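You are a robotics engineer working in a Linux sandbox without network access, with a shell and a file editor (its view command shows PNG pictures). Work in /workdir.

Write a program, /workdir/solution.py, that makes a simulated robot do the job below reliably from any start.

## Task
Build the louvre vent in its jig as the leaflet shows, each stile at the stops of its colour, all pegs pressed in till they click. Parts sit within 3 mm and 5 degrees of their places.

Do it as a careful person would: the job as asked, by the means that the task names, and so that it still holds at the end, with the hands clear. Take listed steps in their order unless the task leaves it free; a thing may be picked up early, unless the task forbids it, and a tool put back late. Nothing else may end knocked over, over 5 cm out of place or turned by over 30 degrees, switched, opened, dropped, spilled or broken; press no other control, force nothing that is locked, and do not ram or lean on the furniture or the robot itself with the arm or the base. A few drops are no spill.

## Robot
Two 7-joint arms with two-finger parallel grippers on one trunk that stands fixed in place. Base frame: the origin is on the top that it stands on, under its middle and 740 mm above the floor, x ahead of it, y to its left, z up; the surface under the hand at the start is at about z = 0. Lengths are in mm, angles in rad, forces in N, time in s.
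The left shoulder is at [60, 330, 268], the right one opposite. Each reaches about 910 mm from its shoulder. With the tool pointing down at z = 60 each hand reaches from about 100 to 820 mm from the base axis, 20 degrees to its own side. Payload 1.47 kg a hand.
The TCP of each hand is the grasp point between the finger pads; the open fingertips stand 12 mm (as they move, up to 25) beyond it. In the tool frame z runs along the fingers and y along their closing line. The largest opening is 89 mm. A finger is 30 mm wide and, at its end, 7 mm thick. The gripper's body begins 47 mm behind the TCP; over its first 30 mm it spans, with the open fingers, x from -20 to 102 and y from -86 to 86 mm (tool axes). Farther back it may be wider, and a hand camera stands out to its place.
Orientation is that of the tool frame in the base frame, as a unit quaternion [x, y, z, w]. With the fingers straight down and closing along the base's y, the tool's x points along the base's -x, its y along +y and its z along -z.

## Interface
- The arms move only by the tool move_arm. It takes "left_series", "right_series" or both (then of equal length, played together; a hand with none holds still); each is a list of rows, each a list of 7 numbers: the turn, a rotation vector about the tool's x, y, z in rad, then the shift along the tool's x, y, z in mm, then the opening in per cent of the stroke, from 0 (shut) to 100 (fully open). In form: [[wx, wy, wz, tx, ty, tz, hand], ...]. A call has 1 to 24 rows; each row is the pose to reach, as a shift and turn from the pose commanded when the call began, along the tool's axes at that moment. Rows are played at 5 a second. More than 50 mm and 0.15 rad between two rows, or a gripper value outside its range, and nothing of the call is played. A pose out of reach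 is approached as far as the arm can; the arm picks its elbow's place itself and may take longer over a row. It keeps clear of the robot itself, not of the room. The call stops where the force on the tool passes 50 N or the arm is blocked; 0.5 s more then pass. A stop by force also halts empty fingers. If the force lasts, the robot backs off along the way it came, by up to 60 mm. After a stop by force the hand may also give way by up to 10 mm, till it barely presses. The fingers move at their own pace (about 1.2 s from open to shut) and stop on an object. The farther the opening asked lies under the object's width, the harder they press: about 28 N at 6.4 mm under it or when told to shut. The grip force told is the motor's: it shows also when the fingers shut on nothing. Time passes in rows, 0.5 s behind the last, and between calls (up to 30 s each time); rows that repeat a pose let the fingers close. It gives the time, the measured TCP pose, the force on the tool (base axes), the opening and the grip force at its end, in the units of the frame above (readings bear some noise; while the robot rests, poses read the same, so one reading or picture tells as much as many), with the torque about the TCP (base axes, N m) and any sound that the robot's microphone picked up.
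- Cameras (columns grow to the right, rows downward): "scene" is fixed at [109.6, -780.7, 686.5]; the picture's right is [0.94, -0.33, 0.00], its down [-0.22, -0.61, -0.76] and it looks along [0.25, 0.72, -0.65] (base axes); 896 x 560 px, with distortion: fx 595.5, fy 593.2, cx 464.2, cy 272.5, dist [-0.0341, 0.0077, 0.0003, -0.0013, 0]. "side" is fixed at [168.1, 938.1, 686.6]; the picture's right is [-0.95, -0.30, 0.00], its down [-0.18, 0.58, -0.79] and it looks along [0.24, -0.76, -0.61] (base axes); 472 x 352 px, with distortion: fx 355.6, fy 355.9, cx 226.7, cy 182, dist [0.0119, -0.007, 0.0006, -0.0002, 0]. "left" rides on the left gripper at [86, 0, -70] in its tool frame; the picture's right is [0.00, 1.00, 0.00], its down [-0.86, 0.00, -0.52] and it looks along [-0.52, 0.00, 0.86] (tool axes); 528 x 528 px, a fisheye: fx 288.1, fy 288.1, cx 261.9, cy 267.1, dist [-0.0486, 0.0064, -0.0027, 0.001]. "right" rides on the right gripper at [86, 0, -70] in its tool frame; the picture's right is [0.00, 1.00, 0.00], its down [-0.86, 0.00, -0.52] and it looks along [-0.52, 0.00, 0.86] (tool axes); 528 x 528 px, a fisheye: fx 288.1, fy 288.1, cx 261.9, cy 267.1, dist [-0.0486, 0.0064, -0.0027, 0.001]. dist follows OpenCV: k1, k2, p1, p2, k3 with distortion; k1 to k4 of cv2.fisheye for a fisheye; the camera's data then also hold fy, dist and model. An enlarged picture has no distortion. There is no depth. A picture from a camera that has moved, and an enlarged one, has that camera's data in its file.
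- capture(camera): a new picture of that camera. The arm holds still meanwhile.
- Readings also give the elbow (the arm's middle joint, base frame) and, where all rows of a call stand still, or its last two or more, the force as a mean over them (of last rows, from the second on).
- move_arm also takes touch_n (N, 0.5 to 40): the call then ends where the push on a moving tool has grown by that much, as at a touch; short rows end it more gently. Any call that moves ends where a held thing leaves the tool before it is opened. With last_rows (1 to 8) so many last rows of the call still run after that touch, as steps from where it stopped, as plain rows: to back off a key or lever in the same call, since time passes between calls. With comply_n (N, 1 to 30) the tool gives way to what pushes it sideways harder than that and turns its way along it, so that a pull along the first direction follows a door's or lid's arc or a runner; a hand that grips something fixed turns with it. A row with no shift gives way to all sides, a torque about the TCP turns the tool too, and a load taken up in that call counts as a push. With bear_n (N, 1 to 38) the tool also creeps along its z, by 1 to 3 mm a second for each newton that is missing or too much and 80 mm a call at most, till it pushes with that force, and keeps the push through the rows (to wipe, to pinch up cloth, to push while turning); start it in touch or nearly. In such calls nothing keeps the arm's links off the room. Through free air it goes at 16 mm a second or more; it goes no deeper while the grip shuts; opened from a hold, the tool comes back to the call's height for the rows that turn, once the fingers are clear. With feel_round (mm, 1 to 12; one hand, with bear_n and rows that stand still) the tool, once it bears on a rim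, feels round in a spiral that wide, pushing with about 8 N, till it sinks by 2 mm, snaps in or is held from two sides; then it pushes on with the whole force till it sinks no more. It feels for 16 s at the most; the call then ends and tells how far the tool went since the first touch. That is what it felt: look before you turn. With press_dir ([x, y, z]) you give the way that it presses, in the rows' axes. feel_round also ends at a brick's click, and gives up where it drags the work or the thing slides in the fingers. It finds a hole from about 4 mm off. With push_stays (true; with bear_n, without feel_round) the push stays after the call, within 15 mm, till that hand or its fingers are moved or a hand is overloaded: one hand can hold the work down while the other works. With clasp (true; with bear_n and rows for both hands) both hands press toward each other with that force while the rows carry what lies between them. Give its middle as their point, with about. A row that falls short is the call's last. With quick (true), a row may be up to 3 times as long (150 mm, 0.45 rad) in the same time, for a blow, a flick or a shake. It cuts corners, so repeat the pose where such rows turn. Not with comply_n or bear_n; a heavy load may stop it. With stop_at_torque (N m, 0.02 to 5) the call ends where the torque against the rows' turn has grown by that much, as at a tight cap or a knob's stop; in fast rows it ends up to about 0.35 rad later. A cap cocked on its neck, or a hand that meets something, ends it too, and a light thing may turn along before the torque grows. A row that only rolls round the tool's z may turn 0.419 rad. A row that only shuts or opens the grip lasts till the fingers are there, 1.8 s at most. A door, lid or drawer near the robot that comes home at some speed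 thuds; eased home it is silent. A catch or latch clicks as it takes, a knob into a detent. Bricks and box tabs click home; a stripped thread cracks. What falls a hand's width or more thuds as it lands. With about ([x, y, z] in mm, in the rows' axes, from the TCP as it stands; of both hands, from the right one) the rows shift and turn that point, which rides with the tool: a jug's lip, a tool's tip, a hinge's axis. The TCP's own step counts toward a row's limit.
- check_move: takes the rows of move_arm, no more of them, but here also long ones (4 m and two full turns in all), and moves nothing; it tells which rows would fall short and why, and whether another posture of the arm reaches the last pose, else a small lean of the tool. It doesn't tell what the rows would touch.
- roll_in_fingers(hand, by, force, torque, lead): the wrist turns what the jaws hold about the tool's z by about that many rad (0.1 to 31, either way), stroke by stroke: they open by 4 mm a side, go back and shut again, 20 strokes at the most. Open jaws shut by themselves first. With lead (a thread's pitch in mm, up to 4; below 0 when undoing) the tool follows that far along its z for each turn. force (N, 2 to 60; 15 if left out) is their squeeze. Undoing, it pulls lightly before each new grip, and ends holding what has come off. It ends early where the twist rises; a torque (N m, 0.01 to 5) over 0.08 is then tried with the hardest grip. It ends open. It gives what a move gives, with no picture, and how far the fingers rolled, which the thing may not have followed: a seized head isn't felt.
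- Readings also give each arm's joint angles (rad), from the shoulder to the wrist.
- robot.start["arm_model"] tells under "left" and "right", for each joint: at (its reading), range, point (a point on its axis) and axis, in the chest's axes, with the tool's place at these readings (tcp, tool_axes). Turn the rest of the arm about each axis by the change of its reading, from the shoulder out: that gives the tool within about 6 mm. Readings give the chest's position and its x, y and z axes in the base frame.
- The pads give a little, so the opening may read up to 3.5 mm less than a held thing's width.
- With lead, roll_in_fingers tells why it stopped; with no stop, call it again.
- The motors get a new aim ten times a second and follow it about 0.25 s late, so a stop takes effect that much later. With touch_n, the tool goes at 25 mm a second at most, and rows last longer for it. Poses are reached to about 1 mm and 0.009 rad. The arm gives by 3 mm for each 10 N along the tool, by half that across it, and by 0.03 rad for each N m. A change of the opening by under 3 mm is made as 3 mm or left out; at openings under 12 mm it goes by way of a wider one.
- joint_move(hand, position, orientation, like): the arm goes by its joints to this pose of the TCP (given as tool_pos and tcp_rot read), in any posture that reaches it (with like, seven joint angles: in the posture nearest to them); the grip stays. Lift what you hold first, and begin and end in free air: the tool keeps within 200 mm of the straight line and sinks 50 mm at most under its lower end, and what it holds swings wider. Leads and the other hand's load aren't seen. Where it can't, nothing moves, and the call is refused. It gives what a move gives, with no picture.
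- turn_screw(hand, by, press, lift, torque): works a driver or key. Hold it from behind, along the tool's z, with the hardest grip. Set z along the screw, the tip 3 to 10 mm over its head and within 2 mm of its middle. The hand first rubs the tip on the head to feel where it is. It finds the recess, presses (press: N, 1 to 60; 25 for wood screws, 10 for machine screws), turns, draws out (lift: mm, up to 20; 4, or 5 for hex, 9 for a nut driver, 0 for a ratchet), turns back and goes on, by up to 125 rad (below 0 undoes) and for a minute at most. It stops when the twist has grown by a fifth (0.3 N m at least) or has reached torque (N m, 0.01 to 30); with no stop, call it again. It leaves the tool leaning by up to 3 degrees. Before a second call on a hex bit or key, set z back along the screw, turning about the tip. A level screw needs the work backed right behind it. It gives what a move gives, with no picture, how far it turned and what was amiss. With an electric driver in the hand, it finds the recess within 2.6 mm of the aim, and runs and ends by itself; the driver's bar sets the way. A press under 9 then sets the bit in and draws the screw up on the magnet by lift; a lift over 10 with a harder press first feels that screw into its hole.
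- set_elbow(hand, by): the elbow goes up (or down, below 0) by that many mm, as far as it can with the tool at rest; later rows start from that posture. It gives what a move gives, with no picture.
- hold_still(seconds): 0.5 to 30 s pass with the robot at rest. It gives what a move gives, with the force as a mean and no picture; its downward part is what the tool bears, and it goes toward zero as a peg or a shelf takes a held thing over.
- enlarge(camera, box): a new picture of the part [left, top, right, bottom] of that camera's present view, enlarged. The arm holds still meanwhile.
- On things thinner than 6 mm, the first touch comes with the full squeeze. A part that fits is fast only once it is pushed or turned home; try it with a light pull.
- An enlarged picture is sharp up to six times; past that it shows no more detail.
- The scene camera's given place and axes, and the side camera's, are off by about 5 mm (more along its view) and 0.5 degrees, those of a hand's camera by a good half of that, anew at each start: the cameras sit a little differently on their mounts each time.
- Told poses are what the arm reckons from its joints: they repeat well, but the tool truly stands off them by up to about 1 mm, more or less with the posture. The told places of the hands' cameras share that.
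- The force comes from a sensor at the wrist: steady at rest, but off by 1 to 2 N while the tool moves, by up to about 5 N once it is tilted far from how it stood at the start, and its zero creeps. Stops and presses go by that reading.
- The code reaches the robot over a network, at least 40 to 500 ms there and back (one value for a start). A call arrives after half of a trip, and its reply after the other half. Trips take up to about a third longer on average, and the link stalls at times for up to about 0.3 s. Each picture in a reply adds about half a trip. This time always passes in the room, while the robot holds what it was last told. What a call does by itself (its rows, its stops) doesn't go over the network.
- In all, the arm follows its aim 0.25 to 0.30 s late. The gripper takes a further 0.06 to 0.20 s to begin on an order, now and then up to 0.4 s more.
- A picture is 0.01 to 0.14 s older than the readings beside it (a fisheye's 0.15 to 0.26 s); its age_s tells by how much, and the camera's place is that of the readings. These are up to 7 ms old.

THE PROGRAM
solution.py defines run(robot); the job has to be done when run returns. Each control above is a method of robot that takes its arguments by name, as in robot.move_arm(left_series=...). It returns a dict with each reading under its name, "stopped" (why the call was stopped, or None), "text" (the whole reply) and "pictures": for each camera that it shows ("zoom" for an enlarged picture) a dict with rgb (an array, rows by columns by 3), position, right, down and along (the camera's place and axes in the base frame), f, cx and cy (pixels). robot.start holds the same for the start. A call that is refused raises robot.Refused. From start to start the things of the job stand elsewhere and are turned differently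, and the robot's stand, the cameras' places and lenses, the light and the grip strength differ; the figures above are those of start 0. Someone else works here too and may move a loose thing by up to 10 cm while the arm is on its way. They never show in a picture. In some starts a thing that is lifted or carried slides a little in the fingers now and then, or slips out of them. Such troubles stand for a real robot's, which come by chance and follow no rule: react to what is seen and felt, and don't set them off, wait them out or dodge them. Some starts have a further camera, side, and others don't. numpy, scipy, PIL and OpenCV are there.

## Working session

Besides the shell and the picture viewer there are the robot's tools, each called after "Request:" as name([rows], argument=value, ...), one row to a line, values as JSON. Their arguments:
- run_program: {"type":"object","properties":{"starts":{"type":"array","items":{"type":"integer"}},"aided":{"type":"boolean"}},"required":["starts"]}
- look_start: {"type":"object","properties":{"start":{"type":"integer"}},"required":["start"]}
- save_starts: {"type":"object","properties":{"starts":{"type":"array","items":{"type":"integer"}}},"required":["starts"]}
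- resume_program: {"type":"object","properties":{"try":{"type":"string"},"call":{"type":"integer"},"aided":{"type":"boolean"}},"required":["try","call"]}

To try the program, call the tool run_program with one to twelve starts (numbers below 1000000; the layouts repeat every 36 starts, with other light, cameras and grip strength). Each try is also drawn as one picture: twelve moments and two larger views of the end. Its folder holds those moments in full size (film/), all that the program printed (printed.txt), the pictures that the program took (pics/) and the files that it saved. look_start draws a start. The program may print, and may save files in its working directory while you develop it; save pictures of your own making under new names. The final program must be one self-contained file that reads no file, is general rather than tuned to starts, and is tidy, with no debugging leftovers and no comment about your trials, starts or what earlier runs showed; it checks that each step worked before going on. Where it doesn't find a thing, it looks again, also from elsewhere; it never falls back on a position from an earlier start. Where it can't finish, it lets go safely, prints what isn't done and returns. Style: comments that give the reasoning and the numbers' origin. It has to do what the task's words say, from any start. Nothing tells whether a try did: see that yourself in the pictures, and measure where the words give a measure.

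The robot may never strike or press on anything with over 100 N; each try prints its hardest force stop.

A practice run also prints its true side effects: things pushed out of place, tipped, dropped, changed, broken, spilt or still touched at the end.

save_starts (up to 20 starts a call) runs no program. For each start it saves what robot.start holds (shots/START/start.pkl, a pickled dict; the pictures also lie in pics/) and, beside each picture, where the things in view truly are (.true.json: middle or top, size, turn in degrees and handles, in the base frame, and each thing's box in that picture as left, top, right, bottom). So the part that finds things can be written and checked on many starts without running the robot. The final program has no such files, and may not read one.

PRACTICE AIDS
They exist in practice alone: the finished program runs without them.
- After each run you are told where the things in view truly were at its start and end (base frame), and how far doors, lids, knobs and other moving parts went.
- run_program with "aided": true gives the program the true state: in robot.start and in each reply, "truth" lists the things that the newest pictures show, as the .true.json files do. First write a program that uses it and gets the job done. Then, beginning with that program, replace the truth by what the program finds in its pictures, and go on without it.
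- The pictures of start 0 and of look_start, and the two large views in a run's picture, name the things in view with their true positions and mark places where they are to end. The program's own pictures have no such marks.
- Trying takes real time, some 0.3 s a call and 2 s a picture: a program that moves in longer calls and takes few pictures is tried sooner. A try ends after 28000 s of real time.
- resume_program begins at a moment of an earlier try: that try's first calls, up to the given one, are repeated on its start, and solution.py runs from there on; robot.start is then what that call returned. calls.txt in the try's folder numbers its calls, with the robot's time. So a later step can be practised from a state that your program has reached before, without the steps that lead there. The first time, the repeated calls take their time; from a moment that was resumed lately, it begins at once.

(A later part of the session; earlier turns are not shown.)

```bash
cd /workdir && cat src/g_steps.py
```

```text
# ---------------------------------------------------------------------------------------------
# Grips: the tool's pose in a thing's frame. The fingers always close along the thing's y.
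# ---------------------------------------------------------------------------------------------

# With sink, the hand feels that much further down, for what the peg lies on.
Grip = namedtuple("Grip", "tool width opening cost sink", defaults=[0])
SLAT_ASIDE = 50.0       # a slat's end is as pale as lit wood, so it is looked at this far out, over the bench
SHALLOW = 37.5          # a slat held by its width is let go this short, or a finger would meet the next slat


def fingers_at(point, yaw, lean, width):
    """The tool that closes square to yaw, leans toward yaw, and has its fingertips' lowest edge
    level with the point. Both ways round: with the camera behind and in front."""
    ends = shift(*point) @ turn(EZ, yaw) @ shift(z=15 * abs(np.sin(lean))) @ turn(EY, lean)
    return [ends @ flip @ DOWN @ shift(z=-fingertip(width)) for flip in (np.eye(4), HALF_TURN)]


def bar_grips(shape, face, depths=(1,)):
    """Onto one face of a long part and across it: by its middle, or off it and leaning where room
    is short. depths are shares of the depth that the fingertips should have below that face."""
    top = pose(shape.middle, np.array([EX, np.cross(face, EX), face]).T)
    _, width, height = np.ptp(apply(inv(top), shape.body(1e4)), axis=0)
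    # That depth, the play round the part when the fingers open, and how far from its middle it can be held.
    depth, play, furthest = {RED_STILE: (22, 14, 60), BLUE_STILE: (22, 14, 60), RAIL: (13, 14, 45),
                             BEAD: (10.2, 14, 75), SLAT: (20, 8.5, 40)}[shape]
    if face[2] < 0.5:       # so little that the lower finger clears the bench when the part is tipped
        depth, play, furthest = (6.4, 12, 66) if shape is SLAT and face[1] else (9, 14, furthest)
    back = 12 * (width < 10)        # so that the camera looks along a slat's top edge, not at its end face
    grips = []
    for along, lean, spare, share in itertools.product(
            np.linspace(-furthest, furthest, 5), (0, -0.25, 0.25), (play, 5), depths):
        cost = abs(along) / 30 + abs(lean) * 8 + 3 * (spare < play) + 6 * (1 - share)
        grips += [Grip(top @ tool @ shift(-back), width, width + spare, cost)
                  for tool in fingers_at((along, 0, height / 2 - share * depth), 0, lean, width)]
    return grips


def standing_grips(peg):
    """From above, by the top of a peg that stands in a hole."""
    level = peg.shape.length - 11
    return [Grip(tool, peg.shape.width, peg.shape.width + 10, abs(lean) * 8)
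            for yaw, lean in itertools.product(np.arange(6) * np.pi / 6, (0, -0.25, 0.25))
            for tool in fingers_at((0, 0, level), yaw, lean, peg.shape.width)]


def free_length(grip, gap):
    """How deep a held peg can go into its hole before a finger lands beside it."""
    return apply(grip, finger_corners(gap))[:, 2].min()


def lying_grips(peg):
    """Across a lying peg and leaning toward its top, so that a leaning hand can stand it up.
    The fingertips' edge crosses its axis 10 mm from its top; the rest is free to go in."""
    point, axis = apply(peg.place, (peg.shape.length - 10) * EZ), peg.place[:3, 2]
    yaw, level, width = np.arctan2(axis[1], axis[0]), peg.shape.lowest(peg.place) + 1.5, peg.shape.width
    grips = []
    for lean, spare in itertools.product((0.97, 0.85, 0.72, 0.6), (10, 5)):
        # The fingertips' lowest corner is at level, and the crossing that far up along their edge.
        up = min((point[2] - level) / np.sin(lean), 30)
        middle = flat(*point[:2], level, yaw) @ shift((up - 15) * np.cos(lean))
        tool = inv(peg.place) @ fingers_at(middle[:3, 3], yaw, lean, width)[0]
        short = max(0, PEG_DEPTH[peg.shape] - 9 - free_length(tool, width))     # of the hole's tight part
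        grips.append(Grip(tool, width, width + spare, abs(0.85 - lean) * 4 + (spare < 10) + short))
    return grips


def fitting_grips(thing):
    """The grips with which a part can go into its seat."""
    if isinstance(thing.shape, Peg):
        return standing_grips(thing) if thing.standing else [] if thing.on_end else lying_grips(thing)
    for face in thing.faces[:1]:
        if thing.shape is SLAT:     # held by its edge, its end toward the camera has to stay in the picture
            return [grip._replace(cost=grip.cost + 4 * (face[2] and abs(apply(grip.tool, CAMERA_AT)[0]) > 80))
                    for grip in bar_grips(SLAT, face) if face[1] or inv(grip.tool)[0, 3] < 35]
        if face[2] > 0:
            return bar_grips(thing.shape, face)
    return []


def rescue_grips(thing):
    """Grips that only move a lying peg. It may touch a wall; then the very edges of the pads
    have to do: across its thick end, across its shaft alone, or on its two ends. Under
    something tall the hand leans, or it rolls round the peg until one finger is at the bench."""
    peg, level = thing.shape, thing.shape.lowest(thing.place) + 1.2
    bearing, heights = np.arctan2(*thing.place[1::-1, 2]), np.linspace(0, peg.length, 40)
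    holds = [(peg.length - 7 + along, 0, 0, peg.width, abs(along) / 8) for along in (0, -12, 12)]
    holds += [(along, 0, 0, 2 * peg.profile[1, 1], 2) for along in (16, 8, 0, -5)]
    holds += [(peg.length / 2, aside, np.pi / 2, peg.length, 4 + abs(aside) / 8) for aside in (0, -9, 9, -13, 13)]
    slants = [(0, 0), (-0.3, 0), (0.3, 0), (-0.55, 0), (0.55, 0), (0, -0.3), (0, 0.3)]
    grips = []
    for (along, aside, across, width, cost), (lean, roll), (askew, spare, extra) in itertools.product(
            holds, slants, ((0, 10, 0), (0, 5, 1), (0.45, 11, 3), (-0.45, 11, 3))):
        if across and (askew or roll or lean and peg is BUTTON_PEG):
            continue        # pads that come askew turn a peg by its sides, but squeeze it out by its ends
        point = flat(*apply(thing.place, along * EZ), bearing + across + askew) @ shift(aside) @ turn(EX, roll)
        tools = [point @ tool for tool in fingers_at((0, 0, 0), 0, lean, width)]
        drop = (apply(tools[0], finger_corners(width + spare * bool(roll)))[:, 2].min() - level) / np.cos(roll)
        tools = [inv(thing.place) @ pose(-drop * point[:3, 2]) @ tool for tool in tools]
        sides = np.outer(np.interp(heights, *peg.profile.T), unit(np.cross(EZ, tools[0][:3, 2])))
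        x, y, z = apply(inv(tools[0]), np.vstack([np.outer(heights, EZ) + a * sides for a in (-1, 1)])).T
        between = y[(np.abs(x) < 14) & (z < fingertip(width) - 1)]      # of its outline, as the hand comes to it
        if (len(between) > 7 and width - 1.5 < np.ptp(between) < width + spare - 2
                and distances(apply(inv(tools[0]), peg.skin), hand_boxes(width + spare)).min() > 1):
            grips += [Grip(tool, width, width + spare, cost + extra + 4 * abs(lean) + 8 * abs(roll), 2)
                      for tool in tools]
    return grips


def bearing_grips(thing, way):
    """The shut fingertips on top of a thing, to draw it this way. They bear with their lowest edge,
    since a slanting face would push it off. On a button they rather take the shaft: its head may tumble."""
    shape, axis = thing.shape, thing.place[:3, :3] @ thing.shape.axis
    spots, turns, rolls = [(along, thing.top - thing.middle[2], k) for k, along in enumerate((0, -35, 35))], (0,), (0,)
    if isinstance(shape, Peg):
        spots = [(along, np.interp(shape.length / 2 + along, *shape.profile.T), cost)
                 for along, cost in ((0, 0), (10, 3))]
        turns = (0, np.pi / 2)
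        if abs(unit(way) @ axis) < 0.5:     # only to roll a peg may they bear on its flank
            rolls = (0, -0.3, 0.3, -0.55, 0.55)
    grips = []
    for (along, top, cost), across, roll, lean, flip in itertools.product(
            spots, turns, rolls, (0, -0.25, 0.25, -0.5, 0.5), (np.eye(4), HALF_TURN)):
        edge = flat(*thing.middle + along * axis, np.arctan2(axis[1], axis[0])) @ turn(EX, roll) @ shift(z=top)
        ends = edge @ turn(EY, lean) @ shift(-np.copysign(7 if across else 15, lean))
        tool = ends @ turn(EZ, across) @ flip @ DOWN @ shift(z=-fingertip(0))
        if (apply(tool, finger_corners(0))[:, 2].min() > shape.lowest(thing.place) + 2.5
                and distances(apply(inv(tool) @ thing.place, shape.skin), hand_boxes(1)).min() > -1):
            grips.append(Grip(inv(thing.place) @ tool, 0, 0, cost + 6 * abs(lean) + 8 * abs(roll)))
    return grips


def plainest(grips):
    return [grip for grip in grips if grip.cost == min(other.cost for other in grips)]


def face_of(tool):
    """The face of a long part that a grip comes onto."""
    k = 1 + np.abs(tool[1:3, 2]).argmax()
    return -np.eye(3)[k] * np.sign(tool[k, 2])


def pressing_grips(peg):
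    """The shut fingertips on a peg's top."""
    return [Grip(tool @ shift(z=15 * abs(np.tan(lean))), 0, 0, abs(lean) * 16)
            for yaw, lean in itertools.product(np.arange(6) * np.pi / 6, (0, -0.2, 0.2, -0.28, 0.28))
            for tool in fingers_at((0, 0, peg.shape.length), yaw, lean, 0)]


def squared(measured, planned):
    """The grip once the pads have shut: they centre a thing and turn it parallel to themselves."""
    closing = planned[:3, 1]
    position = measured[:3, 3] + closing * (closing @ (planned[:3, 3] - measured[:3, 3]))
    return pose(position) @ turn(np.cross(measured[:3, 1], closing)) @ pose(rotation=measured[:3, :3])


def turns_of(shape, seat):
    """All the poses in which a part fills its seat."""
    count = 12 if isinstance(shape, Peg) else 2 if shape.symmetric else 1
    poses = [seat @ turn(EZ, 2 * np.pi * k / count) for k in range(count)]
    return poses + [place @ turn(EY, np.pi) for place in poses if shape is SLAT]


def swung(place, step):
    """A bead's pose, and the same swung about either of its holes."""
    return [place] + [place @ shift(x) @ turn(EZ, k * step) @ shift(-x)
                      for k in (1, -1, 2, -2) for x in (-BUTTON_Y, BUTTON_Y)]


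def tipped(shape, place, face):
    """The pose in which to let go of a thing that is held by this face, so that it comes to rest at place.

    If that face has to end at the side, the thing is stood on its far lower edge, just past its
    balance, and topples.
    """
    face = place[:3, :3] @ face
    if isinstance(shape, Peg) or face[2] > 0.5:
        return place
    corners = apply(place, shape.body(1e4))
    pivot = corners[np.argmin(corners @ (face + EZ))]
    lever = apply(place, shape.middle) - pivot
    angle = min(np.arctan2(lever @ face, lever[2]) - 0.15, 0.8)
    return pose(pivot) @ turn(np.cross(face, EZ), angle) @ pose(-pivot) @ place


class Job(Bench):
    def __init__(self, robot):
        super().__init__(robot)
        self.lost = []              # things that went missing, each with the poses it may be in
        self.seat = np.eye(4)       # where the part of the present step is to go
        self.choice = None          # the arm and the grip that were last planned,
        self.failed = Counter()     # and how often each such choice has failed in the present step
        self.dead_ends = []         # places from which no hand could bring the present part to its seat

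    # ----- Taking

    def awkward(self, arm, tool, gap, thing):
        strain = arm.strain(tool)
        room = self.room(tool, gap, thing) if strain < np.inf else 0
        return strain + max(0, 5 - room) if room > 0.5 else np.inf

    def seat_for(self, arm, thing, grip, width, seats):
        """Of the seats, the one that this arm serves best with this grip; None if there is none.
        Where they are not mere turns of one seat, they come in the order of their merit."""
        costs = [self.awkward(arm, seat @ grip, width + 6, thing) + k / (100 if apart(seat, seats[0]) < 1 else 8)
                 for k, seat in enumerate(seats)]
        for k in np.argsort(costs)[:3]:
            tool = seats[k] @ grip
            hover = shift(z=15) @ tool @ shift(SLAT_ASIDE * (thing.shape is SLAT), 0, -70)
            if costs[k] < np.inf and arm.reaches([hover, shift(z=-6) @ tool]):
                return seats[k]
        return None

    def plan(self, thing, grips, seats, relay=False):
        """An arm, a grip with which it can take the thing, and one of the seats that it can
        then bring it to. None if there are none."""
        arms = self.both if relay else self.arms
        for arm in arms:
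            if arm.wound:       # or it would seem to reach less than it can
                self.freshen(arm)
        options = []
        for arm, (k, grip) in itertools.product(arms, enumerate(grips)):
            failures = 3 * self.failed[arm, k] + sum(n for (other, _), n in self.failed.items() if other is arm)
            cost = grip.cost + failures + (arm is not self.active) + 2 * (arm not in self.arms)
            bound = cost + arm.strain(thing.place @ grip.tool) + min(arm.strain(seat @ grip.tool) for seat in seats)
            options.append((bound, len(options), cost, arm, k))
        # Room is slow to reckon, so it is added only for options that could still be the best.
        checked = []
        for bound, order, cost, arm, k in sorted(options) + [(np.inf, 0, 0, None, 0)]:
            while checked and min(checked)[0] <= bound:
                checked.sort()
                self.choice = best_arm, best = checked.pop(0)[2:]
                self.use(best_arm)
                tool = thing.place @ grips[best].tool
                if best_arm.reaches([tool @ shift(z=-70), tool]):
                    seat = self.seat_for(best_arm, thing, grips[best].tool, grips[best].width, seats)
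                    if seat is not None:
                        return best_arm, grips[best], seat
            if bound == np.inf:
                return None
            tool = thing.place @ grips[k].tool
            cost += self.awkward(arm, tool, grips[k].opening, thing)
            if cost < np.inf:
                cost += 4 * self.screened(thing, tool @ shift(z=-70))
                cost += min(self.awkward(arm, seat @ grips[k].tool, grips[k].width + 6, thing) for seat in seats)
            if cost < np.inf:
                checked.append((cost, order, arm, k))

    def lose(self, thing, *hints):
        """Forget where a thing is. It will be looked for before the next part is taken."""
        rises = (-14, -4) if isinstance(thing.shape, Peg) else range(0, 41, 8) if thing.shape is SLAT else (0, 8)
        self.things.remove(thing)
        self.lost.append((thing, [*hints, *(self.seat @ shift(z=rise) for rise in rises)]))

    def find_lost(self):
        while self.lost:
            self.find_again(*self.lost.pop())

    def approach(self, thing, arm, grip):
        """Go to 70 mm before a thing, and measure it from there."""
        note("take", to_six(grip.tool), grip[1:])
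        self.travel(arm, thing.place @ grip.tool @ shift(z=-70), grip.opening)
        if not self.confirm(arm, thing, 1.5 if thing.shape is BUTTON_PEG else 4.0, widely=True):
< truncated lines 264-661 >
..., 0), (0.3, 2.3, short, 0)]
            if arm.width < 20:      # half way to the next mouths, with its lowest edge at the stiles' tops
                between = mouth @ shift(y=GROOVE_PITCH / 2) @ turn(EX, np.pi / 4) @ shift(0, 3.7, 21.7)
                self.feel_depth(arm, between @ spin)
            into = self.hold_over(arm, seat @ shift(-1.5, 2.3, 68) @ spin, doubt=tries > 0) @ seat
            held = spin @ arm.grip
            follow([(-1.5, 2.3, 68, 0), (-1.5, 2.3, 61, 0.05)])
            # In the mouths it hangs free. An end that stands on a stile pushes back with 3 N and more.
            hanging = arm.force
            entered = (follow(np.repeat(entry, 2, axis=0), stride=4, touch_n=14)
                       and np.linalg.norm(arm.force - hanging) < 2.7)
            note("in", to_six(inv(into) @ arm.tool @ inv(held)), arm.force, entered)
            if entered and (arm.width < 20 or follow([(0, -2, 46.5, 0)] * 3 + [(0, -2, 41, 0), (0, -0.5, SHALLOW, 0)],
                                                     stride=4, touch_n=20)):
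                break
            follow([(0, 2.3, 68, 0)], stride=8)
        else:
            raise Trouble("the slat does not go into its grooves")
        if arm.width < 20:
            # Opened by twice 2.3 mm, the lower pad lines up with the lower wall, and bears the slat.
            arm.load = None
            arm.set_gap(12.6)
            arm.move(into @ shift(0.3, 2.3, 18) @ held, stride=4, touch_n=6)
            arm.move(into @ shift(0.3, 1, 46) @ held, opening=15, stride=12)
        else:
            self.let_go(arm)
        slat.place = seat
        arm = self.push_home(slat)
        if self.inspect(arm, slat, seat) > 8:       # what was felt may have been something else
            self.lose(slat)
            self.find_lost()
            slat = next((slat for slat in self.all(SLAT, False) if apart(slat.place, seat) < 9
                         and abs(slat.place[:3, 1] @ seat[:3, 1]) > 0.98), None)
            if slat is None:
                raise Gone("the slat is not in its grooves")
        slat.place, slat.fixed, slat.views = seat, True, []     # the grooves place it better than a picture does

    def feel_depth(self, arm, place):
        """A slat slides in the fingers, and the camera cannot tell how deep. So it is stood on both
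        stiles, which also levels it. It slants by 45 degrees there."""
        tool = place @ arm.grip
        self.travel(arm, shift(z=16) @ tool)
        for force in (10, 18):
            touched = not arm.move(shift(z=-12) @ tool, stride=2.5, touch_n=force)
            rise = arm.tool[2, 3] - tool[2, 3]
            note("depth", rise * 2 ** 0.5, touched, arm.force)
            arm.move(shift(z=rise + 12) @ tool, stride=6)
            if rise < 2.5:      # or it may still stand on one end only
                break
        if not touched:
            raise Trouble("the slat is not in the fingers as it was")
        arm.grip = shift(z=rise * 2 ** 0.5) @ arm.grip

    def push_home(self, slat):
        """Feel for a slat's upper edge with the shut fingertips, and push it home if it hangs.
        Returns the arm that did so."""
        grips = [Grip(tool, 0, 0, 0) for tool in fingers_at((0, 0, 22), 0, 0, 0)]
        choice = self.plan(slat, grips, [slat.place])
        if choice:
            arm, home = choice[0], slat.place @ choice[1].tool
            self.travel(arm, home @ shift(z=-55))       # beyond it, even if it has not slid down at all
            arm.set_gap(0)
            touched = not arm.move(home @ shift(z=5), stride=5, touch_n=3)
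            note("touch", to_six(inv(home) @ arm.tool), arm.force)
            if touched and (inv(home) @ arm.tool)[2, 3] < -3:
                arm.move(home @ shift(z=5), stride=3, touch_n=10)
                note("push", to_six(inv(home) @ arm.tool), arm.force)
            short = -(inv(home) @ arm.tool)[2, 3]
            arm.move(home @ shift(z=-35), stride=12)
        if not choice or not touched or short > 3:
            self.lose(slat)
            raise Gone("the slat is not fully in its grooves")
        return arm

    def put_rail(self, side):
        """Tipped, so that one shoulder drops between the stiles and then guides the other."""
        out = 1.5 * side
        way = [shift(x, y * out, z) @ turn(EY, tip) for x, y, z, tip in (
            (-4, 1, 40, 0.08), (-4, 1, 32, 0.08), (-4, 1, 21, 0.08), (2, 1, 21, 0.08), (2, 1, 16, 0.02),
            (1, 0.5, 10, 0), (0, 0, 4, 0), (0, 0, -2.5, 0))]
        return self.lay_in(RAIL, shift(0, RAIL_Y * side, PLATE), *way)

    def put_bead(self, stile):
        seat = flat(*stile.place[:2, 3], FRAME_TOP, yaw_of(stile.place))
        return self.lay_in(BEAD, seat, shift(z=10), shift(z=5), shift(z=-1.5))

    def put_peg(self, shape, stile, mouth):
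        """Push a peg through its holder and into the tight part of the stile's hole, which lies
        straight under mouth. Let go any higher, it would rattle there and might jump out."""
        holder = self.put_bead(stile) if shape is BUTTON_PEG else self.put_rail(np.sign(mouth[1, 3]))
        arm, turned = self.fetch(shape, mouth @ shift(z=-10))
        peg, clicks = arm.load, arm.clicks
        upper = min((pose(hole, turned[:3, :3]) for hole in apply(holder.place, holder.shape.holes)),
                    key=lambda hole: apart(hole, mouth))

        def sunk():
            return -(inv(hole) @ arm.tool @ inv(arm.grip))[2, 3]

        def dab(spot, height, stride):
            """Rubbed over the wood, the tip would swivel in the fingers. So it only comes straight down."""
            arm.move(pose((*spot[:2, 3], height), spot[:3, :3]) @ arm.grip)
            arm.move(spot @ shift(z=-min(free + 1, PEG_DEPTH[shape] - 6)) @ arm.grip, stride=stride, touch_n=6)
            note("in", free, to_six(inv(hole) @ arm.tool @ inv(arm.grip)), arm.force, (spot - hole)[:3, 3])

        def feel_for(level, limit, offsets):
            """Try round about while the tip stands at this level. Returns the hole as it was felt:
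            the camera errs along its line of sight, and the wood's true height tells how far."""
            error, felt = np.inf, hole
            for offset in offsets:
                if level - 5 < sunk() < limit:
                    error = min(error, sunk() - level)
                    felt = pose(offset + error * ray / -ray[2]) @ hole
                    arm.move(shift(z=2.5) @ arm.tool)
                    dab(felt, hole[2, 3] - sunk(), 1.5)
            return felt

        for again in range(3):
            hole = self.hold_over(arm, upper @ shift(z=8), holder, doubt=again > 0) @ upper
            if not again:       # a search may drag the holder along, but the stile's hole stays
                lower = (hole + mouth - upper)[:3, 3]
            below = (lower - hole[:3, 3]) * (1, 1, 0)
            ray, free = hole[:3, 3] - apply(arm.tool, CAMERA_AT), free_length(arm.grip, arm.gap)
            enough = min(PEG_THROUGH[shape] + 2, free - 1.5)
            # The tip's bevel finds a hole from 1.3 to 1.7 mm off. So the first try lies between the
            # two holes, and the others lie about that far apart.
            ring = [np.zeros(3)] + [apply(turn(EZ, k * np.pi / 3), 1.8 * unit(ray * (1, 1, 0)))
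                                    for k in (0, 3, 1, 4, 2, 5)]
            swing = [far * holder.place[:3, 1] for far in (0, 1.8, -1.8, 3.6, -3.6)]
            pinned = shape is BUTTON_PEG and any(other.fixed for other in self.pegs_in(holder))
            dab(pose(unit(below) * min(0.7, np.linalg.norm(below) / 2)) @ hole, hole[2, 3] + 3, 3)
            hole = feel_for(0, 5, ring)
            # The last try brings the holder back to where it lay.
            feel_for(PEG_THROUGH[shape], enough, [below + offset for offset in (swing if pinned else ring)] + ring[:1])
            # A peg that sticks in a rail would lift it if it were drawn out. Let go, it stands up and slides on.
            if sunk() >= (enough if shape is BUTTON_PEG else 8):
                break
            arm.move(shift(z=8 + sunk()) @ arm.tool, stride=8)
        else:
            raise Trouble(f"the {shape.name} does not go into its hole")
        depth = sunk()
        arm.move(arm.tool)      # takes the push off
        self.let_go(arm)
        peg.place = turned @ shift(z=10 - depth)
        peg.fixed, peg.clicked = True, arm.clicks > clicks
        show(self.look_at(arm, peg), [peg], "freed")

    def ease_in(self, peg):
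        """Take a peg whose tip stands beside the lower hole, and feel round for that hole."""
        choice = self.plan(peg, standing_grips(peg), [peg.place])
        if choice is None:
            raise Trouble(f"no hand can grip the {peg.shape.name}")
        arm, grip, _ = choice
        self.grasp(peg, arm, grip)
        clicks = arm.clicks
        arm.move(*[arm.aimed] * 3, bear_n=12, feel_round=3)
        note("eased", arm.force, arm.clicks - clicks)
        self.let_go(arm)
        peg.clicked = arm.clicks > clicks

    def press_peg(self, shape, stile, mouth):
        """Press a peg with the shut fingertips until it clicks."""
        seat, self.seat = mouth @ shift(z=-PEG_DEPTH[shape]), mouth @ shift(z=-10)
        peg = next((peg for peg in self.all(shape, True) if apart(peg.place, seat) < 30), None)
        if peg and self.failed.total() % 3 == 2 and peg.place[2, 3] - seat[2, 3] > 12:
            peg.fixed = False       # easing has not brought it into the tight part: it is put anew
        if not (peg and peg.fixed):
            self.put_peg(shape, stile, mouth)
            peg = min(self.all(shape, True), key=lambda peg: apart(peg.place, seat))
        elif self.failed:
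            self.ease_in(peg)
        if peg.clicked:
            return
        choice = self.plan(peg, pressing_grips(peg), [seat])
        if choice is None:
            raise Trouble(f"no hand can press the {shape.name}")
        arm, grip, _ = choice
        home = shift(z=seat[2, 3] - peg.place[2, 3]) @ peg.place @ grip.tool
        clicks = arm.clicks
        clear = shift(z=max(26, peg.place[2, 3] - seat[2, 3] + 10)) @ home
        self.travel(arm, clear, 0)
        arm.move(shift(z=-3) @ home, stride=5, touch_n=3)
        note("touch", to_six(inv(home) @ arm.tool), arm.force)
        proud = arm.tool[2, 3] - home[2, 3]
        for force in (22, 30, 38):      # in steps: the more is missing, the harder the peg comes home
            # A peg that stands beside the stile's hole is 14 mm proud or more. A push would only throw it out.
            if arm.clicks == clicks and -2 < proud < 13.6 + self.failed.total() / 3:
                arm.move(*[arm.aimed] * 10, bear_n=force, comply_n=1)
                note("press", to_six(inv(home) @ arm.tool), arm.force, arm.clicks - clicks)
                proud = arm.tool[2, 3] - home[2, 3]
        arm.move(clear)
        peg.place, peg.clicked = shift(z=max(proud, 0) + seat[2, 3] - peg.place[2, 3]) @ peg.place, arm.clicks > clicks
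        if proud < -2 and not peg.clicked:
            self.lose(peg)
            raise Gone(f"the {shape.name} is not in its hole")
        if not peg.clicked:
            raise Trouble(f"the {shape.name} did not click")

    # ----- The job

    def attempt(self, name, step):
        """Try a step until it works. What has failed is shunned in the next try."""
        self.failed.clear()
        self.dead_ends.clear()
        fresh = True
        for _ in range(20):
            try:
                self.unload()
                for arm in self.arms:
                    if arm.wound or not fresh:
                        self.freshen(arm)
                fresh = True
                return step()
            except Gone as trouble:
                print(f"{name}: {trouble}")
            except (Trouble, self.both[0].robot.Refused) as trouble:
                print(f"{name}: {trouble}")
                self.failed[self.choice or (None, 0)] += 1
                fresh = self.failed.total() % 2
        raise Stuck("it failed twenty times")

    def find_parts(self):
        """All of the kit, before any of it is touched: each part is also in the way of the others."""
        self.survey([RED_STILE, BLUE_STILE, RAIL], (0, -300), 380, 6)
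        self.survey([SLAT, BLOCK, BEAD], (-40, 330), 360, 6)
        slats = self.all(SLAT)
        if slats:       # they stand in one row, 120 mm long; what lies far from it only looks like a slat
            row = max(([other for other in slats if apart(other.place, slat.place) < 135] for slat in slats), key=len)
            self.things = [thing for thing in self.things if thing.shape not in (RACK, SLAT)] + row
            middle = np.mean([slat.middle[:2] for slat in row], 0)
            self.things.append(Thing(RACK, flat(*middle, 0, yaw_of(row[0].place)), True))
        self.search_block()
        self.survey([BUTTON_PEG], self.all(BLOCK)[0].middle if self.all(BLOCK) else (0, 300), 300, 5)

    def steps(self):
        """The leaflet's steps in their order, each with its name."""
        yield "find the jig", self.find_jig
        yield "calibrate the cameras", self.calibrate_arms
        yield "find the leaflet", self.find_leaflet
        yield "find the parts", self.find_parts
        for shape in (RED_STILE, BLUE_STILE):
            yield shape.name, functools.partial(self.put_stile, shape)
        for k in range(-2, 3):
            yield f"slat {k + 3}", functools.partial(self.put_slat, k)
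        for side in (-1, 1):
            yield "rail", functools.partial(self.put_rail, side)
        stiles = self.all(RED_STILE) + self.all(BLUE_STILE)
        for step, x, stile in itertools.product((self.put_peg, self.press_peg), (RAIL_Y, -RAIL_Y), stiles):
            yield "corner peg", functools.partial(step, CORNER_PEG, stile, pose(apply(stile.place, (x, 0, 40))))
        for stile in stiles:
            yield "cover bead", functools.partial(self.put_bead, stile)
        # A button peg holds by its last millimetres only, so each is pressed before the next is fetched.
        for stile, x, step in itertools.product(stiles, (-BUTTON_Y, BUTTON_Y), (self.put_peg, self.press_peg)):
            yield "button peg", functools.partial(step, BUTTON_PEG, stile, pose(apply(stile.place, (x, 0, 52))))

    def finish(self):
        """Leave nothing in the fingers, and take the hands out of the way."""
        failures = (Trouble, Stuck, self.both[0].robot.Refused)
        with contextlib.suppress(*failures):
            self.unload()
        for arm in self.both:
            with contextlib.suppress(*failures):
                if arm.load:        # no free place was found for it: it is set down where it is
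                    arm.move(shift(z=-arm.tool[2, 3]) @ arm.aimed, stride=5, touch_n=4)
                    self.let_go(arm)
            arm.load = None
            with contextlib.suppress(*failures):
                self.park(arm)
```

```bash
cd /workdir && sed -n 260,470p src/g_steps.py
```

```text
        """Go to 70 mm before a thing, and measure it from there."""
        note("take", to_six(grip.tool), grip[1:])
        self.travel(arm, thing.place @ grip.tool @ shift(z=-70), grip.opening)
        if not self.confirm(arm, thing, 1.5 if thing.shape is BUTTON_PEG else 4.0, widely=True):
            self.lose(thing)
            raise Gone(f"the {thing.shape.name} is not where it was seen")

    def grasp(self, thing, arm, grip):
        """Feel the way down round a thing, look again and grip."""
        self.approach(thing, arm, grip)
        name, tool = thing.shape.name, thing.place @ grip.tool
        arm.move(tool @ shift(z=-45), *[tool @ shift(z=grip.sink)] * 2, touch_n=4 if grip.sink else 6)
        if apart(arm.tool, tool) > 2.5 + grip.sink / 2 or not self.confirm(arm, thing, 1.0, least=0.3):
            arm.move(tool @ shift(z=-70))
            self.lose(thing, thing.place)
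            raise Trouble(f"the {name} did not come between the fingers")
        arm.set_gap(0)
        if not grip.width - 4.5 < arm.gap < grip.width + 2:
            arm.set_gap(grip.opening)
            arm.move(tool @ shift(z=-70))
            self.lose(thing, thing.place)
            raise Trouble(f"the {name} was not gripped")
        arm.load, arm.width, arm.taken_from, thing.views = thing, arm.gap, thing.place, []
        arm.grip = squared(inv(thing.place) @ arm.tool, grip.tool)

    def take(self, thing, arm, grip):
        self.grasp(thing, arm, grip)
        in_slot = thing.shape is SLAT and grip.width < 10
        arm.move(pose((50 * thing.place[:3, 2]) if in_slot else 35 * EZ) @ arm.aimed, stride=12)

    def fetch(self, shape, seat):
        """Take a loose part. Returns the arm, and the seat turned as suits that arm."""
        self.seat = seat
        self.find_lost()
        if isinstance(shape, Peg) and not self.all(shape, False):
            self.search_block()
        for height in (300, 220):
            if all(thing.views for thing in self.all(shape, False)):        # none, or only fallen ones
                self.survey([shape], (0, 0), height, 16)
        loose = sorted(self.all(shape, False), key=lambda thing: (not thing.views, apart(thing.place, seat)))
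        if not loose:
            raise Stuck(f"no {shape.name} was found")
        for thing in loose:
            if shape is SLAT and thing.place[2, 2] < 0:     # it is the same upside down
                thing.place = thing.place @ turn(EY, np.pi)
            for moved in (False, True):
                shallow = shape is SLAT and not any(face[2] for face in thing.faces[:1])
                choice = self.plan(thing, fitting_grips(thing), turns_of(shape, seat @ shift(z=SHALLOW * shallow)))
                if choice:
                    self.take(thing, *choice[:2])
                    return choice[0], choice[2]
                self.dead_ends.append(thing.middle)
                if thing.on_end and not thing.standing:
                    self.tip_over(thing)
                if self.failed.total() % 3 == 2:        # the grips that fit round it seem to be poor ones
                    self.drag_clear(thing)
                if moved or not self.move_clear(thing):
                    break
        for thing in loose:
            self.drag_clear(thing)
        raise Trouble(f"no hand can bring the {shape.name} to its place")

    # ----- Laying things aside

    def free_places(self, thing, taken, face):
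        """Places on the bare bench where the thing can lie, and from which it can go to its seat,
        the best first. A peg stays as it lay; a long part turns by a quarter at most."""
        shape, rest = thing.shape, np.eye(4)
        if isinstance(shape, Peg):
            propped = abs(taken[2, 2]) > 0.25       # more than a button peg slants on the bare bench
            rest = turn(np.cross(taken[:3, 2], taken[:3, 2] * (1, 1, 0)) * propped) @ pose(rotation=taken[:3, :3])
        elif shape is SLAT or face[2] < 0:
            rest = turn(EX, np.pi / 2 * (face[1] or 1))
        rest = shift(*-apply(rest, shape.middle)[:2], -shape.lowest(rest)) @ rest
        grips = plainest(fitting_grips(Thing(shape, rest)) or bar_grips(shape, upward(rest)))
        holds = grips if isinstance(shape, Peg) else plainest(bar_grips(shape, face))       # to lay it down with
        others = [one for other in self.things if other is not thing for one in other.solids()]
        others += [(pose(end), np.zeros(3)) for end in self.dead_ends]
        spots = np.array([flat(x, y, 0, yaw) @ rest for x, y, yaw in itertools.product(
            range(-200, 121, 40), range(-440, 441, 20), np.arange(8) * np.pi / 4)])
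        outlines = np.array([apply(spot, shape.body(20)) for spot in spots])
        clear = np.minimum(distances(outlines.reshape(-1, 3), others).reshape(len(spots), -1).min(1), 45)
        seats, options, places = turns_of(shape, self.seat), [], []
        seating = [(min(10, *(self.awkward(arm, seat @ grip.tool, grip.width + 6, thing) for seat in seats)), arm, grip)
                   for arm, grip in itertools.product(self.arms, grips)]
        for place, margin in zip(spots[clear > 8], clear[clear > 8]):
            costs = [cost + arm.strain(place @ grip.tool) for cost, arm, grip in seating]
            cost = min(costs) + apart(place, thing.place) / 100 - margin / 10
            options.append((cost, len(options), place, seating[np.argmin(costs)][2]))
        for cost, _, place, grip in sorted(options):
            if (cost < np.inf
                    and sum((place[1, 3] > 0) == (other[1, 3] > 0) for other in places) < 12        # some for each arm
                    and sum(apart(place, other) < 30 for other in places) < 5
                    and any(self.awkward(arm, tipped(shape, place, face) @ hold.tool, hold.width + 7, thing) < 8
                            for arm, hold in itertools.product(self.both, holds))
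                    and self.room(place @ grip.tool, grip.opening, thing) > 8):
                places.append(place)
        return places

    def let_go(self, arm):
        thing = arm.load
        thing.place = arm.tool @ inv(arm.grip)
        arm.load = None
        arm.set_gap(arm.width + 7)
        arm.move(arm.aimed @ shift(z=-25), stride=12)

    def lay_down(self, arm, place, hover=35):
        """Set the load down by touch, so that it comes to rest at place."""
        thing, release = arm.load, tipped(arm.load.shape, place, face_of(arm.grip))
        self.travel(arm, shift(z=hover) @ release @ arm.grip)
        arm.move(shift(z=-2) @ release @ arm.grip, stride=5, touch_n=5)
        self.let_go(arm)
        thing.place = place
        if release is not place:
            self.lose(thing)        # where it toppled to has to be seen

    def move_clear(self, thing):
        """Lay a thing somewhere better, if no hand can grip it as its seat needs. False if that fails too."""
        shape = thing.shape
        if isinstance(shape, Peg):
            holds = [] if thing.on_end else [(EZ, rescue_grips(thing))]
        else:
            holds = [(face, bar_grips(shape, face, (1, 0.65, 0.4))) for face in thing.faces]
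        for face, grips in holds:
            places = self.free_places(thing, thing.place, face)
            releases = [tipped(shape, place, face) for place in places]
            choice = places and self.plan(thing, grips, releases, relay=True)
            if choice:
                arm, grip, release = choice
                self.take(thing, arm, grip)
                self.lay_down(arm, next(place for place, other in zip(places, releases) if other is release))
                if thing not in self.things:
                    raise Gone(f"the {shape.name} had to be turned over")
                return True
        return False

    def ways_out(self, thing):
        """Straight ways over the bench that make room for a hand round a thing, the best first.
        A peg only follows along its axis; across it, it soon rolls out from under the fingertips."""
        axis, body = thing.place[:3, :3] @ thing.shape.axis, apply(thing.place, thing.shape.body(8.0))
        across = unit(np.cross(axis, EZ))
        reach = np.abs((body - thing.middle) @ across).max() + 4
        fingers = [(thing.middle + a * axis + b * across) * (1, 1, 0) + 3 * EZ
                   for a in (-15, 0, 15) for b in (-reach, reach)]
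        wrist = thing.middle + np.outer(range(150, 301, 25), EZ)
        light = [other for other in self.things if not other.fixed or other.shape is RACK]
        solids, fast = self.solids(thing), self.solids(*light)

        def free(way, boxes):
            sunk = [(distances(body + part * way, boxes) < -1.5).sum() for part in np.linspace(0, 1, 12)]
            return max(sunk) <= sunk[0] + 1

        ways = []
        for sixteenths, far in itertools.product(range(16), (18, 28, 45, 70, 100, 140, 180)):
            if isinstance(thing.shape, Peg) and sixteenths % 8 != 4 and (sixteenths % 8 or far > 18):
                continue
            heading = apply(turn(EZ, sixteenths * np.pi / 8), across)
            way = far * heading
            if any(np.linalg.norm(thing.middle + way - end) < 10 for end in self.dead_ends):
                continue
            if free(way, fast) and free(way - 14 * heading, solids):        # it may nudge light things
                room = min(distances(fingers + way, solids).min(), distances(wrist + way, solids).min() - 45,
                           self.back - 60 - (thing.middle + way)[0], 15)
                ways.append((far / 20 - room, len(ways), way))
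        return [way for _, _, way in sorted(ways)]

    def drag_clear(self, thing):
        """Where no grip fits round a thing, the shut fingertips bear on it and draw it into the open."""
        for way in self.ways_out(thing)[:6] if abs(thing.place[2, :3] @ thing.shape.axis) < 0.6 else ():
            choice = self.plan(thing, bearing_grips(thing, way), [pose(way) @ thing.place], relay=True)
            if choice:
                arm, grip, _ = choice
                self.approach(thing, arm, grip)
                tool = thing.place @ grip.tool
                if not arm.move(tool @ shift(z=-20), shift(z=-6) @ tool, stride=8, touch_n=3):
                    arm.move(arm.aimed, pose(way) @ arm.aimed, stride=np.linalg.norm(way) / 20, bear_n=4)
                    thing.place = pose(way) @ thing.place
                note("drag", way, to_six(inv(tool) @ arm.tool), arm.force)
                arm.move(arm.aimed @ shift(z=-50), stride=12)
                self.lose(thing)
                raise Gone(f"the {thing.shape.name} had to be drawn into the open")

    def tip_over(self, peg):
        """A button may land on its head. The shut fingertips then brush it over, toward the most room."""
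        ways = [apply(turn(EZ, k * np.pi / 4), (50, 0, 0)) for k in range(8)]
        for way in sorted(ways, key=lambda way: -distances((peg.middle + 0.6 * way)[None], self.solids(peg))[0]):
            grips = [Grip(inv(peg.place) @ tool, 0, 0, 6 * abs(lean))
                     for across, lean in itertools.product((0, np.pi / 2), (0, -0.25, 0.25, -0.5, 0.5))
                     for tool in fingers_at(peg.middle - way / 2, np.arctan2(way[1], way[0]) + across, lean, 0)]
            choice = self.plan(peg, grips, [pose(way) @ peg.place], relay=True)
            if choice:
                arm, grip, _ = choice
                self.approach(peg, arm, grip)
                tool = peg.place @ grip.tool
                arm.move(shift(z=25) @ tool, tool, pose(way) @ tool, stride=6, touch_n=5)
                arm.move(arm.aimed @ shift(z=-50), stride=12)
                self.lose(peg)
                raise Gone(f"the {peg.shape.name} had to be tipped over")

    def unload(self):
        """Get the hands empty after a trouble."""
        for arm in self.both:
            thing = arm.load
            if thing and arm.gap < arm.width - 3:
                thing.place, arm.load = arm.tool @ inv(arm.grip), None
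                self.lose(thing, arm.taken_from)
                arm.move(arm.aimed @ shift(z=-40), stride=12)
            elif thing and isinstance(thing.shape, Peg) and arm.taken_from[2, 2] > 0.9:
                self.lay_down(arm, arm.taken_from)      # back into its hole: on the bench it would roll
            elif thing:
                arm.move(shift(z=50) @ arm.aimed)
```

```bash
cd /workdir && sed -n 470,665p src/g_steps.py
```

```text
                arm.move(shift(z=50) @ arm.aimed)
                places = self.free_places(thing, arm.taken_from, face_of(arm.grip))
                releases = [tipped(thing.shape, place, face_of(arm.grip)) for place in places]
                release = self.seat_for(arm, thing, arm.grip, arm.width, releases)
                if release is None:
                    raise Stuck(f"there is no room to lay the {thing.shape.name} down")
                self.lay_down(arm, next(place for place, other in zip(places, releases) if other is release), 60)

    # ----- Putting

    def vent(self):
        """The jig and all that is built into it so far, as one shape."""
        vent = Shape("vent")
        for thing in self.things:
            if thing.fixed and thing.shape not in (POST, LEAFLET, RACK):
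                vent.add(apply(thing.place, thing.shape.points), thing.shape.tangents @ thing.place[:3, :3].T)
                vent.boxes += thing.solids()
        return vent

    def sight(self, view, others):
        """Where the vent appears in this view. The arm's own errors change with its posture."""
        return fit([view], self.vent(), np.eye(4), [0.003, 0.003, 0.004, 1.2, 1.2, 1.2], 2.5, others)[0]

    def hold_over(self, arm, hover, holder=None, doubt=False):
        """Hold the load at hover, and see how it sits in the fingers and where the vent is."""
        thing = arm.load
        self.travel(arm, hover @ arm.grip @ shift(SLAT_ASIDE * (thing.shape is SLAT)))
        thing.place = arm.tool @ inv(arm.grip)
        # A peg is seen enlarged, together with the wood round its hole.
        view = arm.look(apply(thing.place, lattice(box(-14, 14, -14, 14, -10, thing.shape.length + 6), 1e4))
                        if holder else None)
        # Between the pads a thing can slide, and swivel about their closing line.
        spread = in_axes_of(inv(arm.grip), (0.01, 0.06, 0.003), (3, 0.7, 2))
        slips = [shift(x, 0, z) for x, z in ((0, 0), (5, 0), (-5, 0), (0, 4), (0, -4), (0, 8), (10, 0), (-10, 0))]
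        slips += [turn(EY, angle) for angle in (0.1, -0.1, 0.2, -0.2)]
        guesses = [arm.tool @ slip @ inv(arm.grip) for slip in slips]
        if thing.shape is CORNER_PEG and arm.taken_from[2, 2] > 0.9 and not doubt:
            # It hangs plumb, as it stood. That is better known than the picture could tell.
            spread = in_axes_of(inv(arm.grip), (0.01, 0.008, 0.003), (3, 0.7, 2))
        edge_on = thing.shape is SLAT and arm.width < 20
        if edge_on:     # only a slide lengthwise would show, and that faintly; its weight does not pull it that way
            spread = np.array([0.01, 0, 0.003, 3 if doubt else 0.1, 0.4, 0.3])
            guesses = [thing.place @ shift(x) for x in ((0, 4, -4, 8, -8) if doubt else (0,))]
        place, share = best_fit([view], thing.shape, guesses, spread, 3.0, enough=0.7)
        if holder and share < 0.45:     # a short head may also sit cocked between the pads
            head, closing = shift(z=thing.shape.length - 7), arm.grip[:3, 1]
            guesses = [thing.place @ head @ pose(aside * closing) @ turn(np.cross(closing, EZ), cock) @ inv(head)
                       for cock in (0, 0.05, -0.05, 0.1, -0.1, 0.15, -0.15) for aside in (0, 1.5, -1.5)]
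            place, share = best_fit([view], thing.shape, [place, *guesses], spread, 3.0, enough=0.7)
        note("held", share, to_six(inv(thing.place) @ place))
        if share < (0.3 if edge_on else 0.4 if isinstance(thing.shape, Peg) else 0.5):
            show(view, [thing], "held")
            raise Trouble(f"the {thing.shape.name} is not in the fingers as it was")
        thing.place, arm.grip = place, inv(place) @ arm.tool
        seen = self.sight(view, thing.solids(0.5))
        if holder:
            guesses = swung(seen @ holder.place, 0.028) if holder.shape is BEAD else [seen @ holder.place]
            place, share = best_fit([view], holder.shape, guesses, [0.001, 0.001, 0.01, 1, 1, 0.2], 1.5,
                                    thing.solids(0.5) + self.solids(holder, thing, seen=seen), enough=0.62)
            note("holder", share, to_six(inv(seen @ holder.place) @ place))
            if share < 0.35 and self.failed.total() < 2:        # after that, the look from above decides
                raise Trouble(f"the {holder.shape.name} is not where it was seen")
            seen = place @ inv(holder.place)
        show(view, [thing, Thing(self.vent(), seen)], "held")
        return seen

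    def inspect(self, arm, thing, seat):
        """Measure a part that was let go, against the vent. Returns how far it is off its seat.
        Slats are as pale as the wood round them, so fewer of their edges show."""
        # The camera is moved off the plane of a slat, to see one of its faces.
        self.travel(arm, shift(z=45 * (thing.shape is SLAT)) @ arm.aimed @ shift(z=-35), FULL_GAP)
        view, shape = arm.look(), thing.shape
        seen = self.sight(view, thing.solids(0.5))
        tilt, rise = (0.004, 0.4) if shape is BEAD else (0.02, 2)       # a bead lies flat on its stile
        place, share = fit([view], shape, seen @ seat, [tilt, tilt, 0.02, 2, 2, rise], 3.0,
                           self.solids(thing, seen=seen))
        show(view, [Thing(shape, place), Thing(self.vent(), seen)], "inspect")
        thing.place = inv(seen) @ place
        note("inspect", shape.name, share, to_six(inv(seat) @ thing.place), thing.off(seat))
        return thing.off(seat) if share > (0.33 if shape is SLAT else 0.55) else np.inf

    def pegs_in(self, part):
        pegs = self.all(BUTTON_PEG if part.shape is BEAD else CORNER_PEG)
        return [peg for peg in pegs if peg.standing and distances(peg.middle[None], part.solids())[0] < 12]

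    def draw_out(self, peg):
        """Take a peg that is in a part's way back to a free hole of the block."""
        holes = [block.place @ shift(x, 18 if peg.shape is CORNER_PEG else -18, BLOCK_FLOOR)
                 for block, x in itertools.product(self.all(BLOCK), BLOCK_HOLES)]
        for hole in holes:
            choice = (all(apart(hole, other.place) > 10 for other in self.things)
                      and self.plan(peg, standing_grips(peg), turns_of(peg.shape, hole)))
            if choice:
                arm, grip, hole = choice
                peg.fixed = False
                self.grasp(peg, arm, grip)
                # Pulled straight, it would lift the frame. Twisted to and fro, it lets the frame sink off it.
                arm.move(*[peg.place @ flat(0, 0, k, 0.6 * (-1) ** k) @ arm.grip for k in range(15)])
                arm.move(shift(z=30) @ arm.aimed, stride=12)
                return self.lay_down(arm, hole)
        raise Trouble(f"no hand can take the {peg.shape.name} out of the way")

    def still_in(self, part, seat):
        """Until a peg has clicked in a part, it may get moved, and pegs that snap home shake a bead until
        both its own are in. So a part is looked at from above before anything is built on it."""
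        shape, pegged = part.shape, any(peg.clicked for peg in self.pegs_in(part))
        arm = (shape is BEAD or not pegged) and self.look_over(seat[:3, 3], 260)
        if not arm:
            return True
        view = arm.look(apply(seat, shape.body(1e4) * 1.3))
        seen = self.sight(view, part.solids(4))
        guesses = swung(seen @ seat, 0.04) if shape is BEAD else [seen @ seat]
        place, share = best_fit([view], shape, guesses, [0, 0, 0.02, 2, 2, 0], 2.0, self.solids(part, seen=seen), 0.65)
        note("still", shape.name, share, to_six(inv(seen @ seat) @ place), to_six(inv(seat) @ part.place))
        show(view, [Thing(shape, place), Thing(self.vent(), seen)], "still")
        if shape is not BEAD:       # the stops hold it, and it was measured better from nearby
            return share > 0.56     # half of its edges may be mimicked by what lies under and beside it
        # A bare stile has the outline of a bead, but it shows its tag.
        stile = min(self.all(RED_STILE) + self.all(BLUE_STILE), key=lambda stile: apart(stile.place, seat))
        there = share > 0.5 and self.colour_mark(view, stile) < 0.4
        if there:
            part.place = inv(seen) @ place
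        return pegged or (there and part.off(seat) < 4)

    def lay_in(self, shape, seat, hover, *way):
        """Bring a long part into its seat, unless it lies there already. Returns the part. hover is the
        pose in which it is looked at, and way are its poses as it goes in, all in the seat's frame."""
        self.seat = seat
        for part in self.all(shape, True):
            if apart(part.place, seat) < 40:
                if self.still_in(part, seat):
                    return part
                print(f"The {shape.name} has left its seat.")
                self.lose(part)
        self.find_lost()
        for peg in self.pegs_in(Thing(shape, seat)):        # it is put in anew when its turn to be pressed comes
            self.draw_out(peg)
        arm, goal = self.fetch(shape, seat)
        thing, spin = arm.load, inv(seat) @ goal

        def height():
            return (inv(into) @ arm.tool @ inv(held))[2, 3]

        for _ in range(3):
            into = self.hold_over(arm, seat @ hover @ spin) @ seat
            held = spin @ arm.grip
            arm.move(into @ hover @ held, into @ way[0] @ held)
            arm.move(*[into @ step @ held for step in way], stride=4, touch_n=14)
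            note("in", to_six(inv(into) @ arm.tool @ inv(held)), arm.force)
            if 6.5 < height() < 10:     # it rubbed on its way in, and the hand has given way to that
                arm.move(shift(z=-2.5 - height()) @ arm.aimed, stride=4, touch_n=14)
                note("in2", to_six(inv(into) @ arm.tool @ inv(held)), arm.force)
            if height() <= 6.5:         # past all chamfers, it drops the rest of the way
                break
            arm.move(into @ shift(z=hover[2, 3]) @ held, stride=8)
        else:
            raise Trouble(f"the {shape.name} does not go into its seat")
        self.let_go(arm)
        if self.inspect(arm, thing, goal) > 3.2:
            self.lose(thing)
            raise Gone(f"the {shape.name} is not fully in its seat")
        thing.fixed = True
        return thing

    def put_stile(self, shape):
        """The stops' chamfers lead it in."""
        seat = flat(STILE_X if shape is BLUE_STILE else -STILE_X, 0, PLATE, -np.pi / 2)
        return self.lay_in(shape, seat, shift(z=22), shift(z=14), shift(z=-2.5))

    def put_slat(self, k):
        """A slat has 1 mm of play each way, no more than the arm's own errors.

        So it goes in tipped: one end into its groove's mouth, along to that groove's floor, then
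        the other end. A groove's lower wall reaches 9 mm further out than its upper one, and there
        the slat is let down onto that wall. It then slides under the upper wall's sharp lip by its
        own weight. If it were pushed down, friction at one end could wedge it like a drawer.
        """
        stiles = [self.all(shape)[0] if self.all(SLAT, True) else self.put_stile(shape)
                  for shape in (RED_STILE, BLUE_STILE)]
        ends = [apply(stile.place, (k * GROOVE_PITCH + GROOVE_MOUTH, 0, 40)) for stile in stiles]
        mouth = pose((ends[0] + ends[1]) / 2) @ turn(EZ, np.arctan2(*(ends[1] - ends[0])[1::-1]))
        seat = mouth @ turn(EX, np.pi / 4) @ shift(z=22 - GROOVE_LENGTH)
        arm, goal = self.fetch(SLAT, seat)
        slat, spin = arm.load, pose(rotation=(inv(seat) @ goal)[:3, :3])

        def follow(steps, **how):
            """Steps are along the slat, off the groove's middle, out of the seat, and a tip."""
            return arm.move(*[into @ shift(x, y, z) @ turn(EY, tip) @ held for x, y, z, tip in steps], **how)

        for tries in range(3):
            short = 46.5 + tries        # the upper lip is met at 45 mm from the seat, and that may be what stopped it
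            entry = [(-1.5, 2.3, 50.5, 0.05), (1.5, 2.3, 50.5, 0.05), (1.5, 2.3, short, 0), (0.3, 2.3, short, 0)]
            if arm.width < 20:      # half way to the next mouths, with its lowest edge at the stiles' tops
                between = mouth @ shift(y=GROOVE_PITCH / 2) @ turn(EX, np.pi / 4) @ shift(0, 3.7, 21.7)
                self.feel_depth(arm, between @ spin)
            into = self.hold_over(arm, seat @ shift(-1.5, 2.3, 68) @ spin, doubt=tries > 0) @ seat
```

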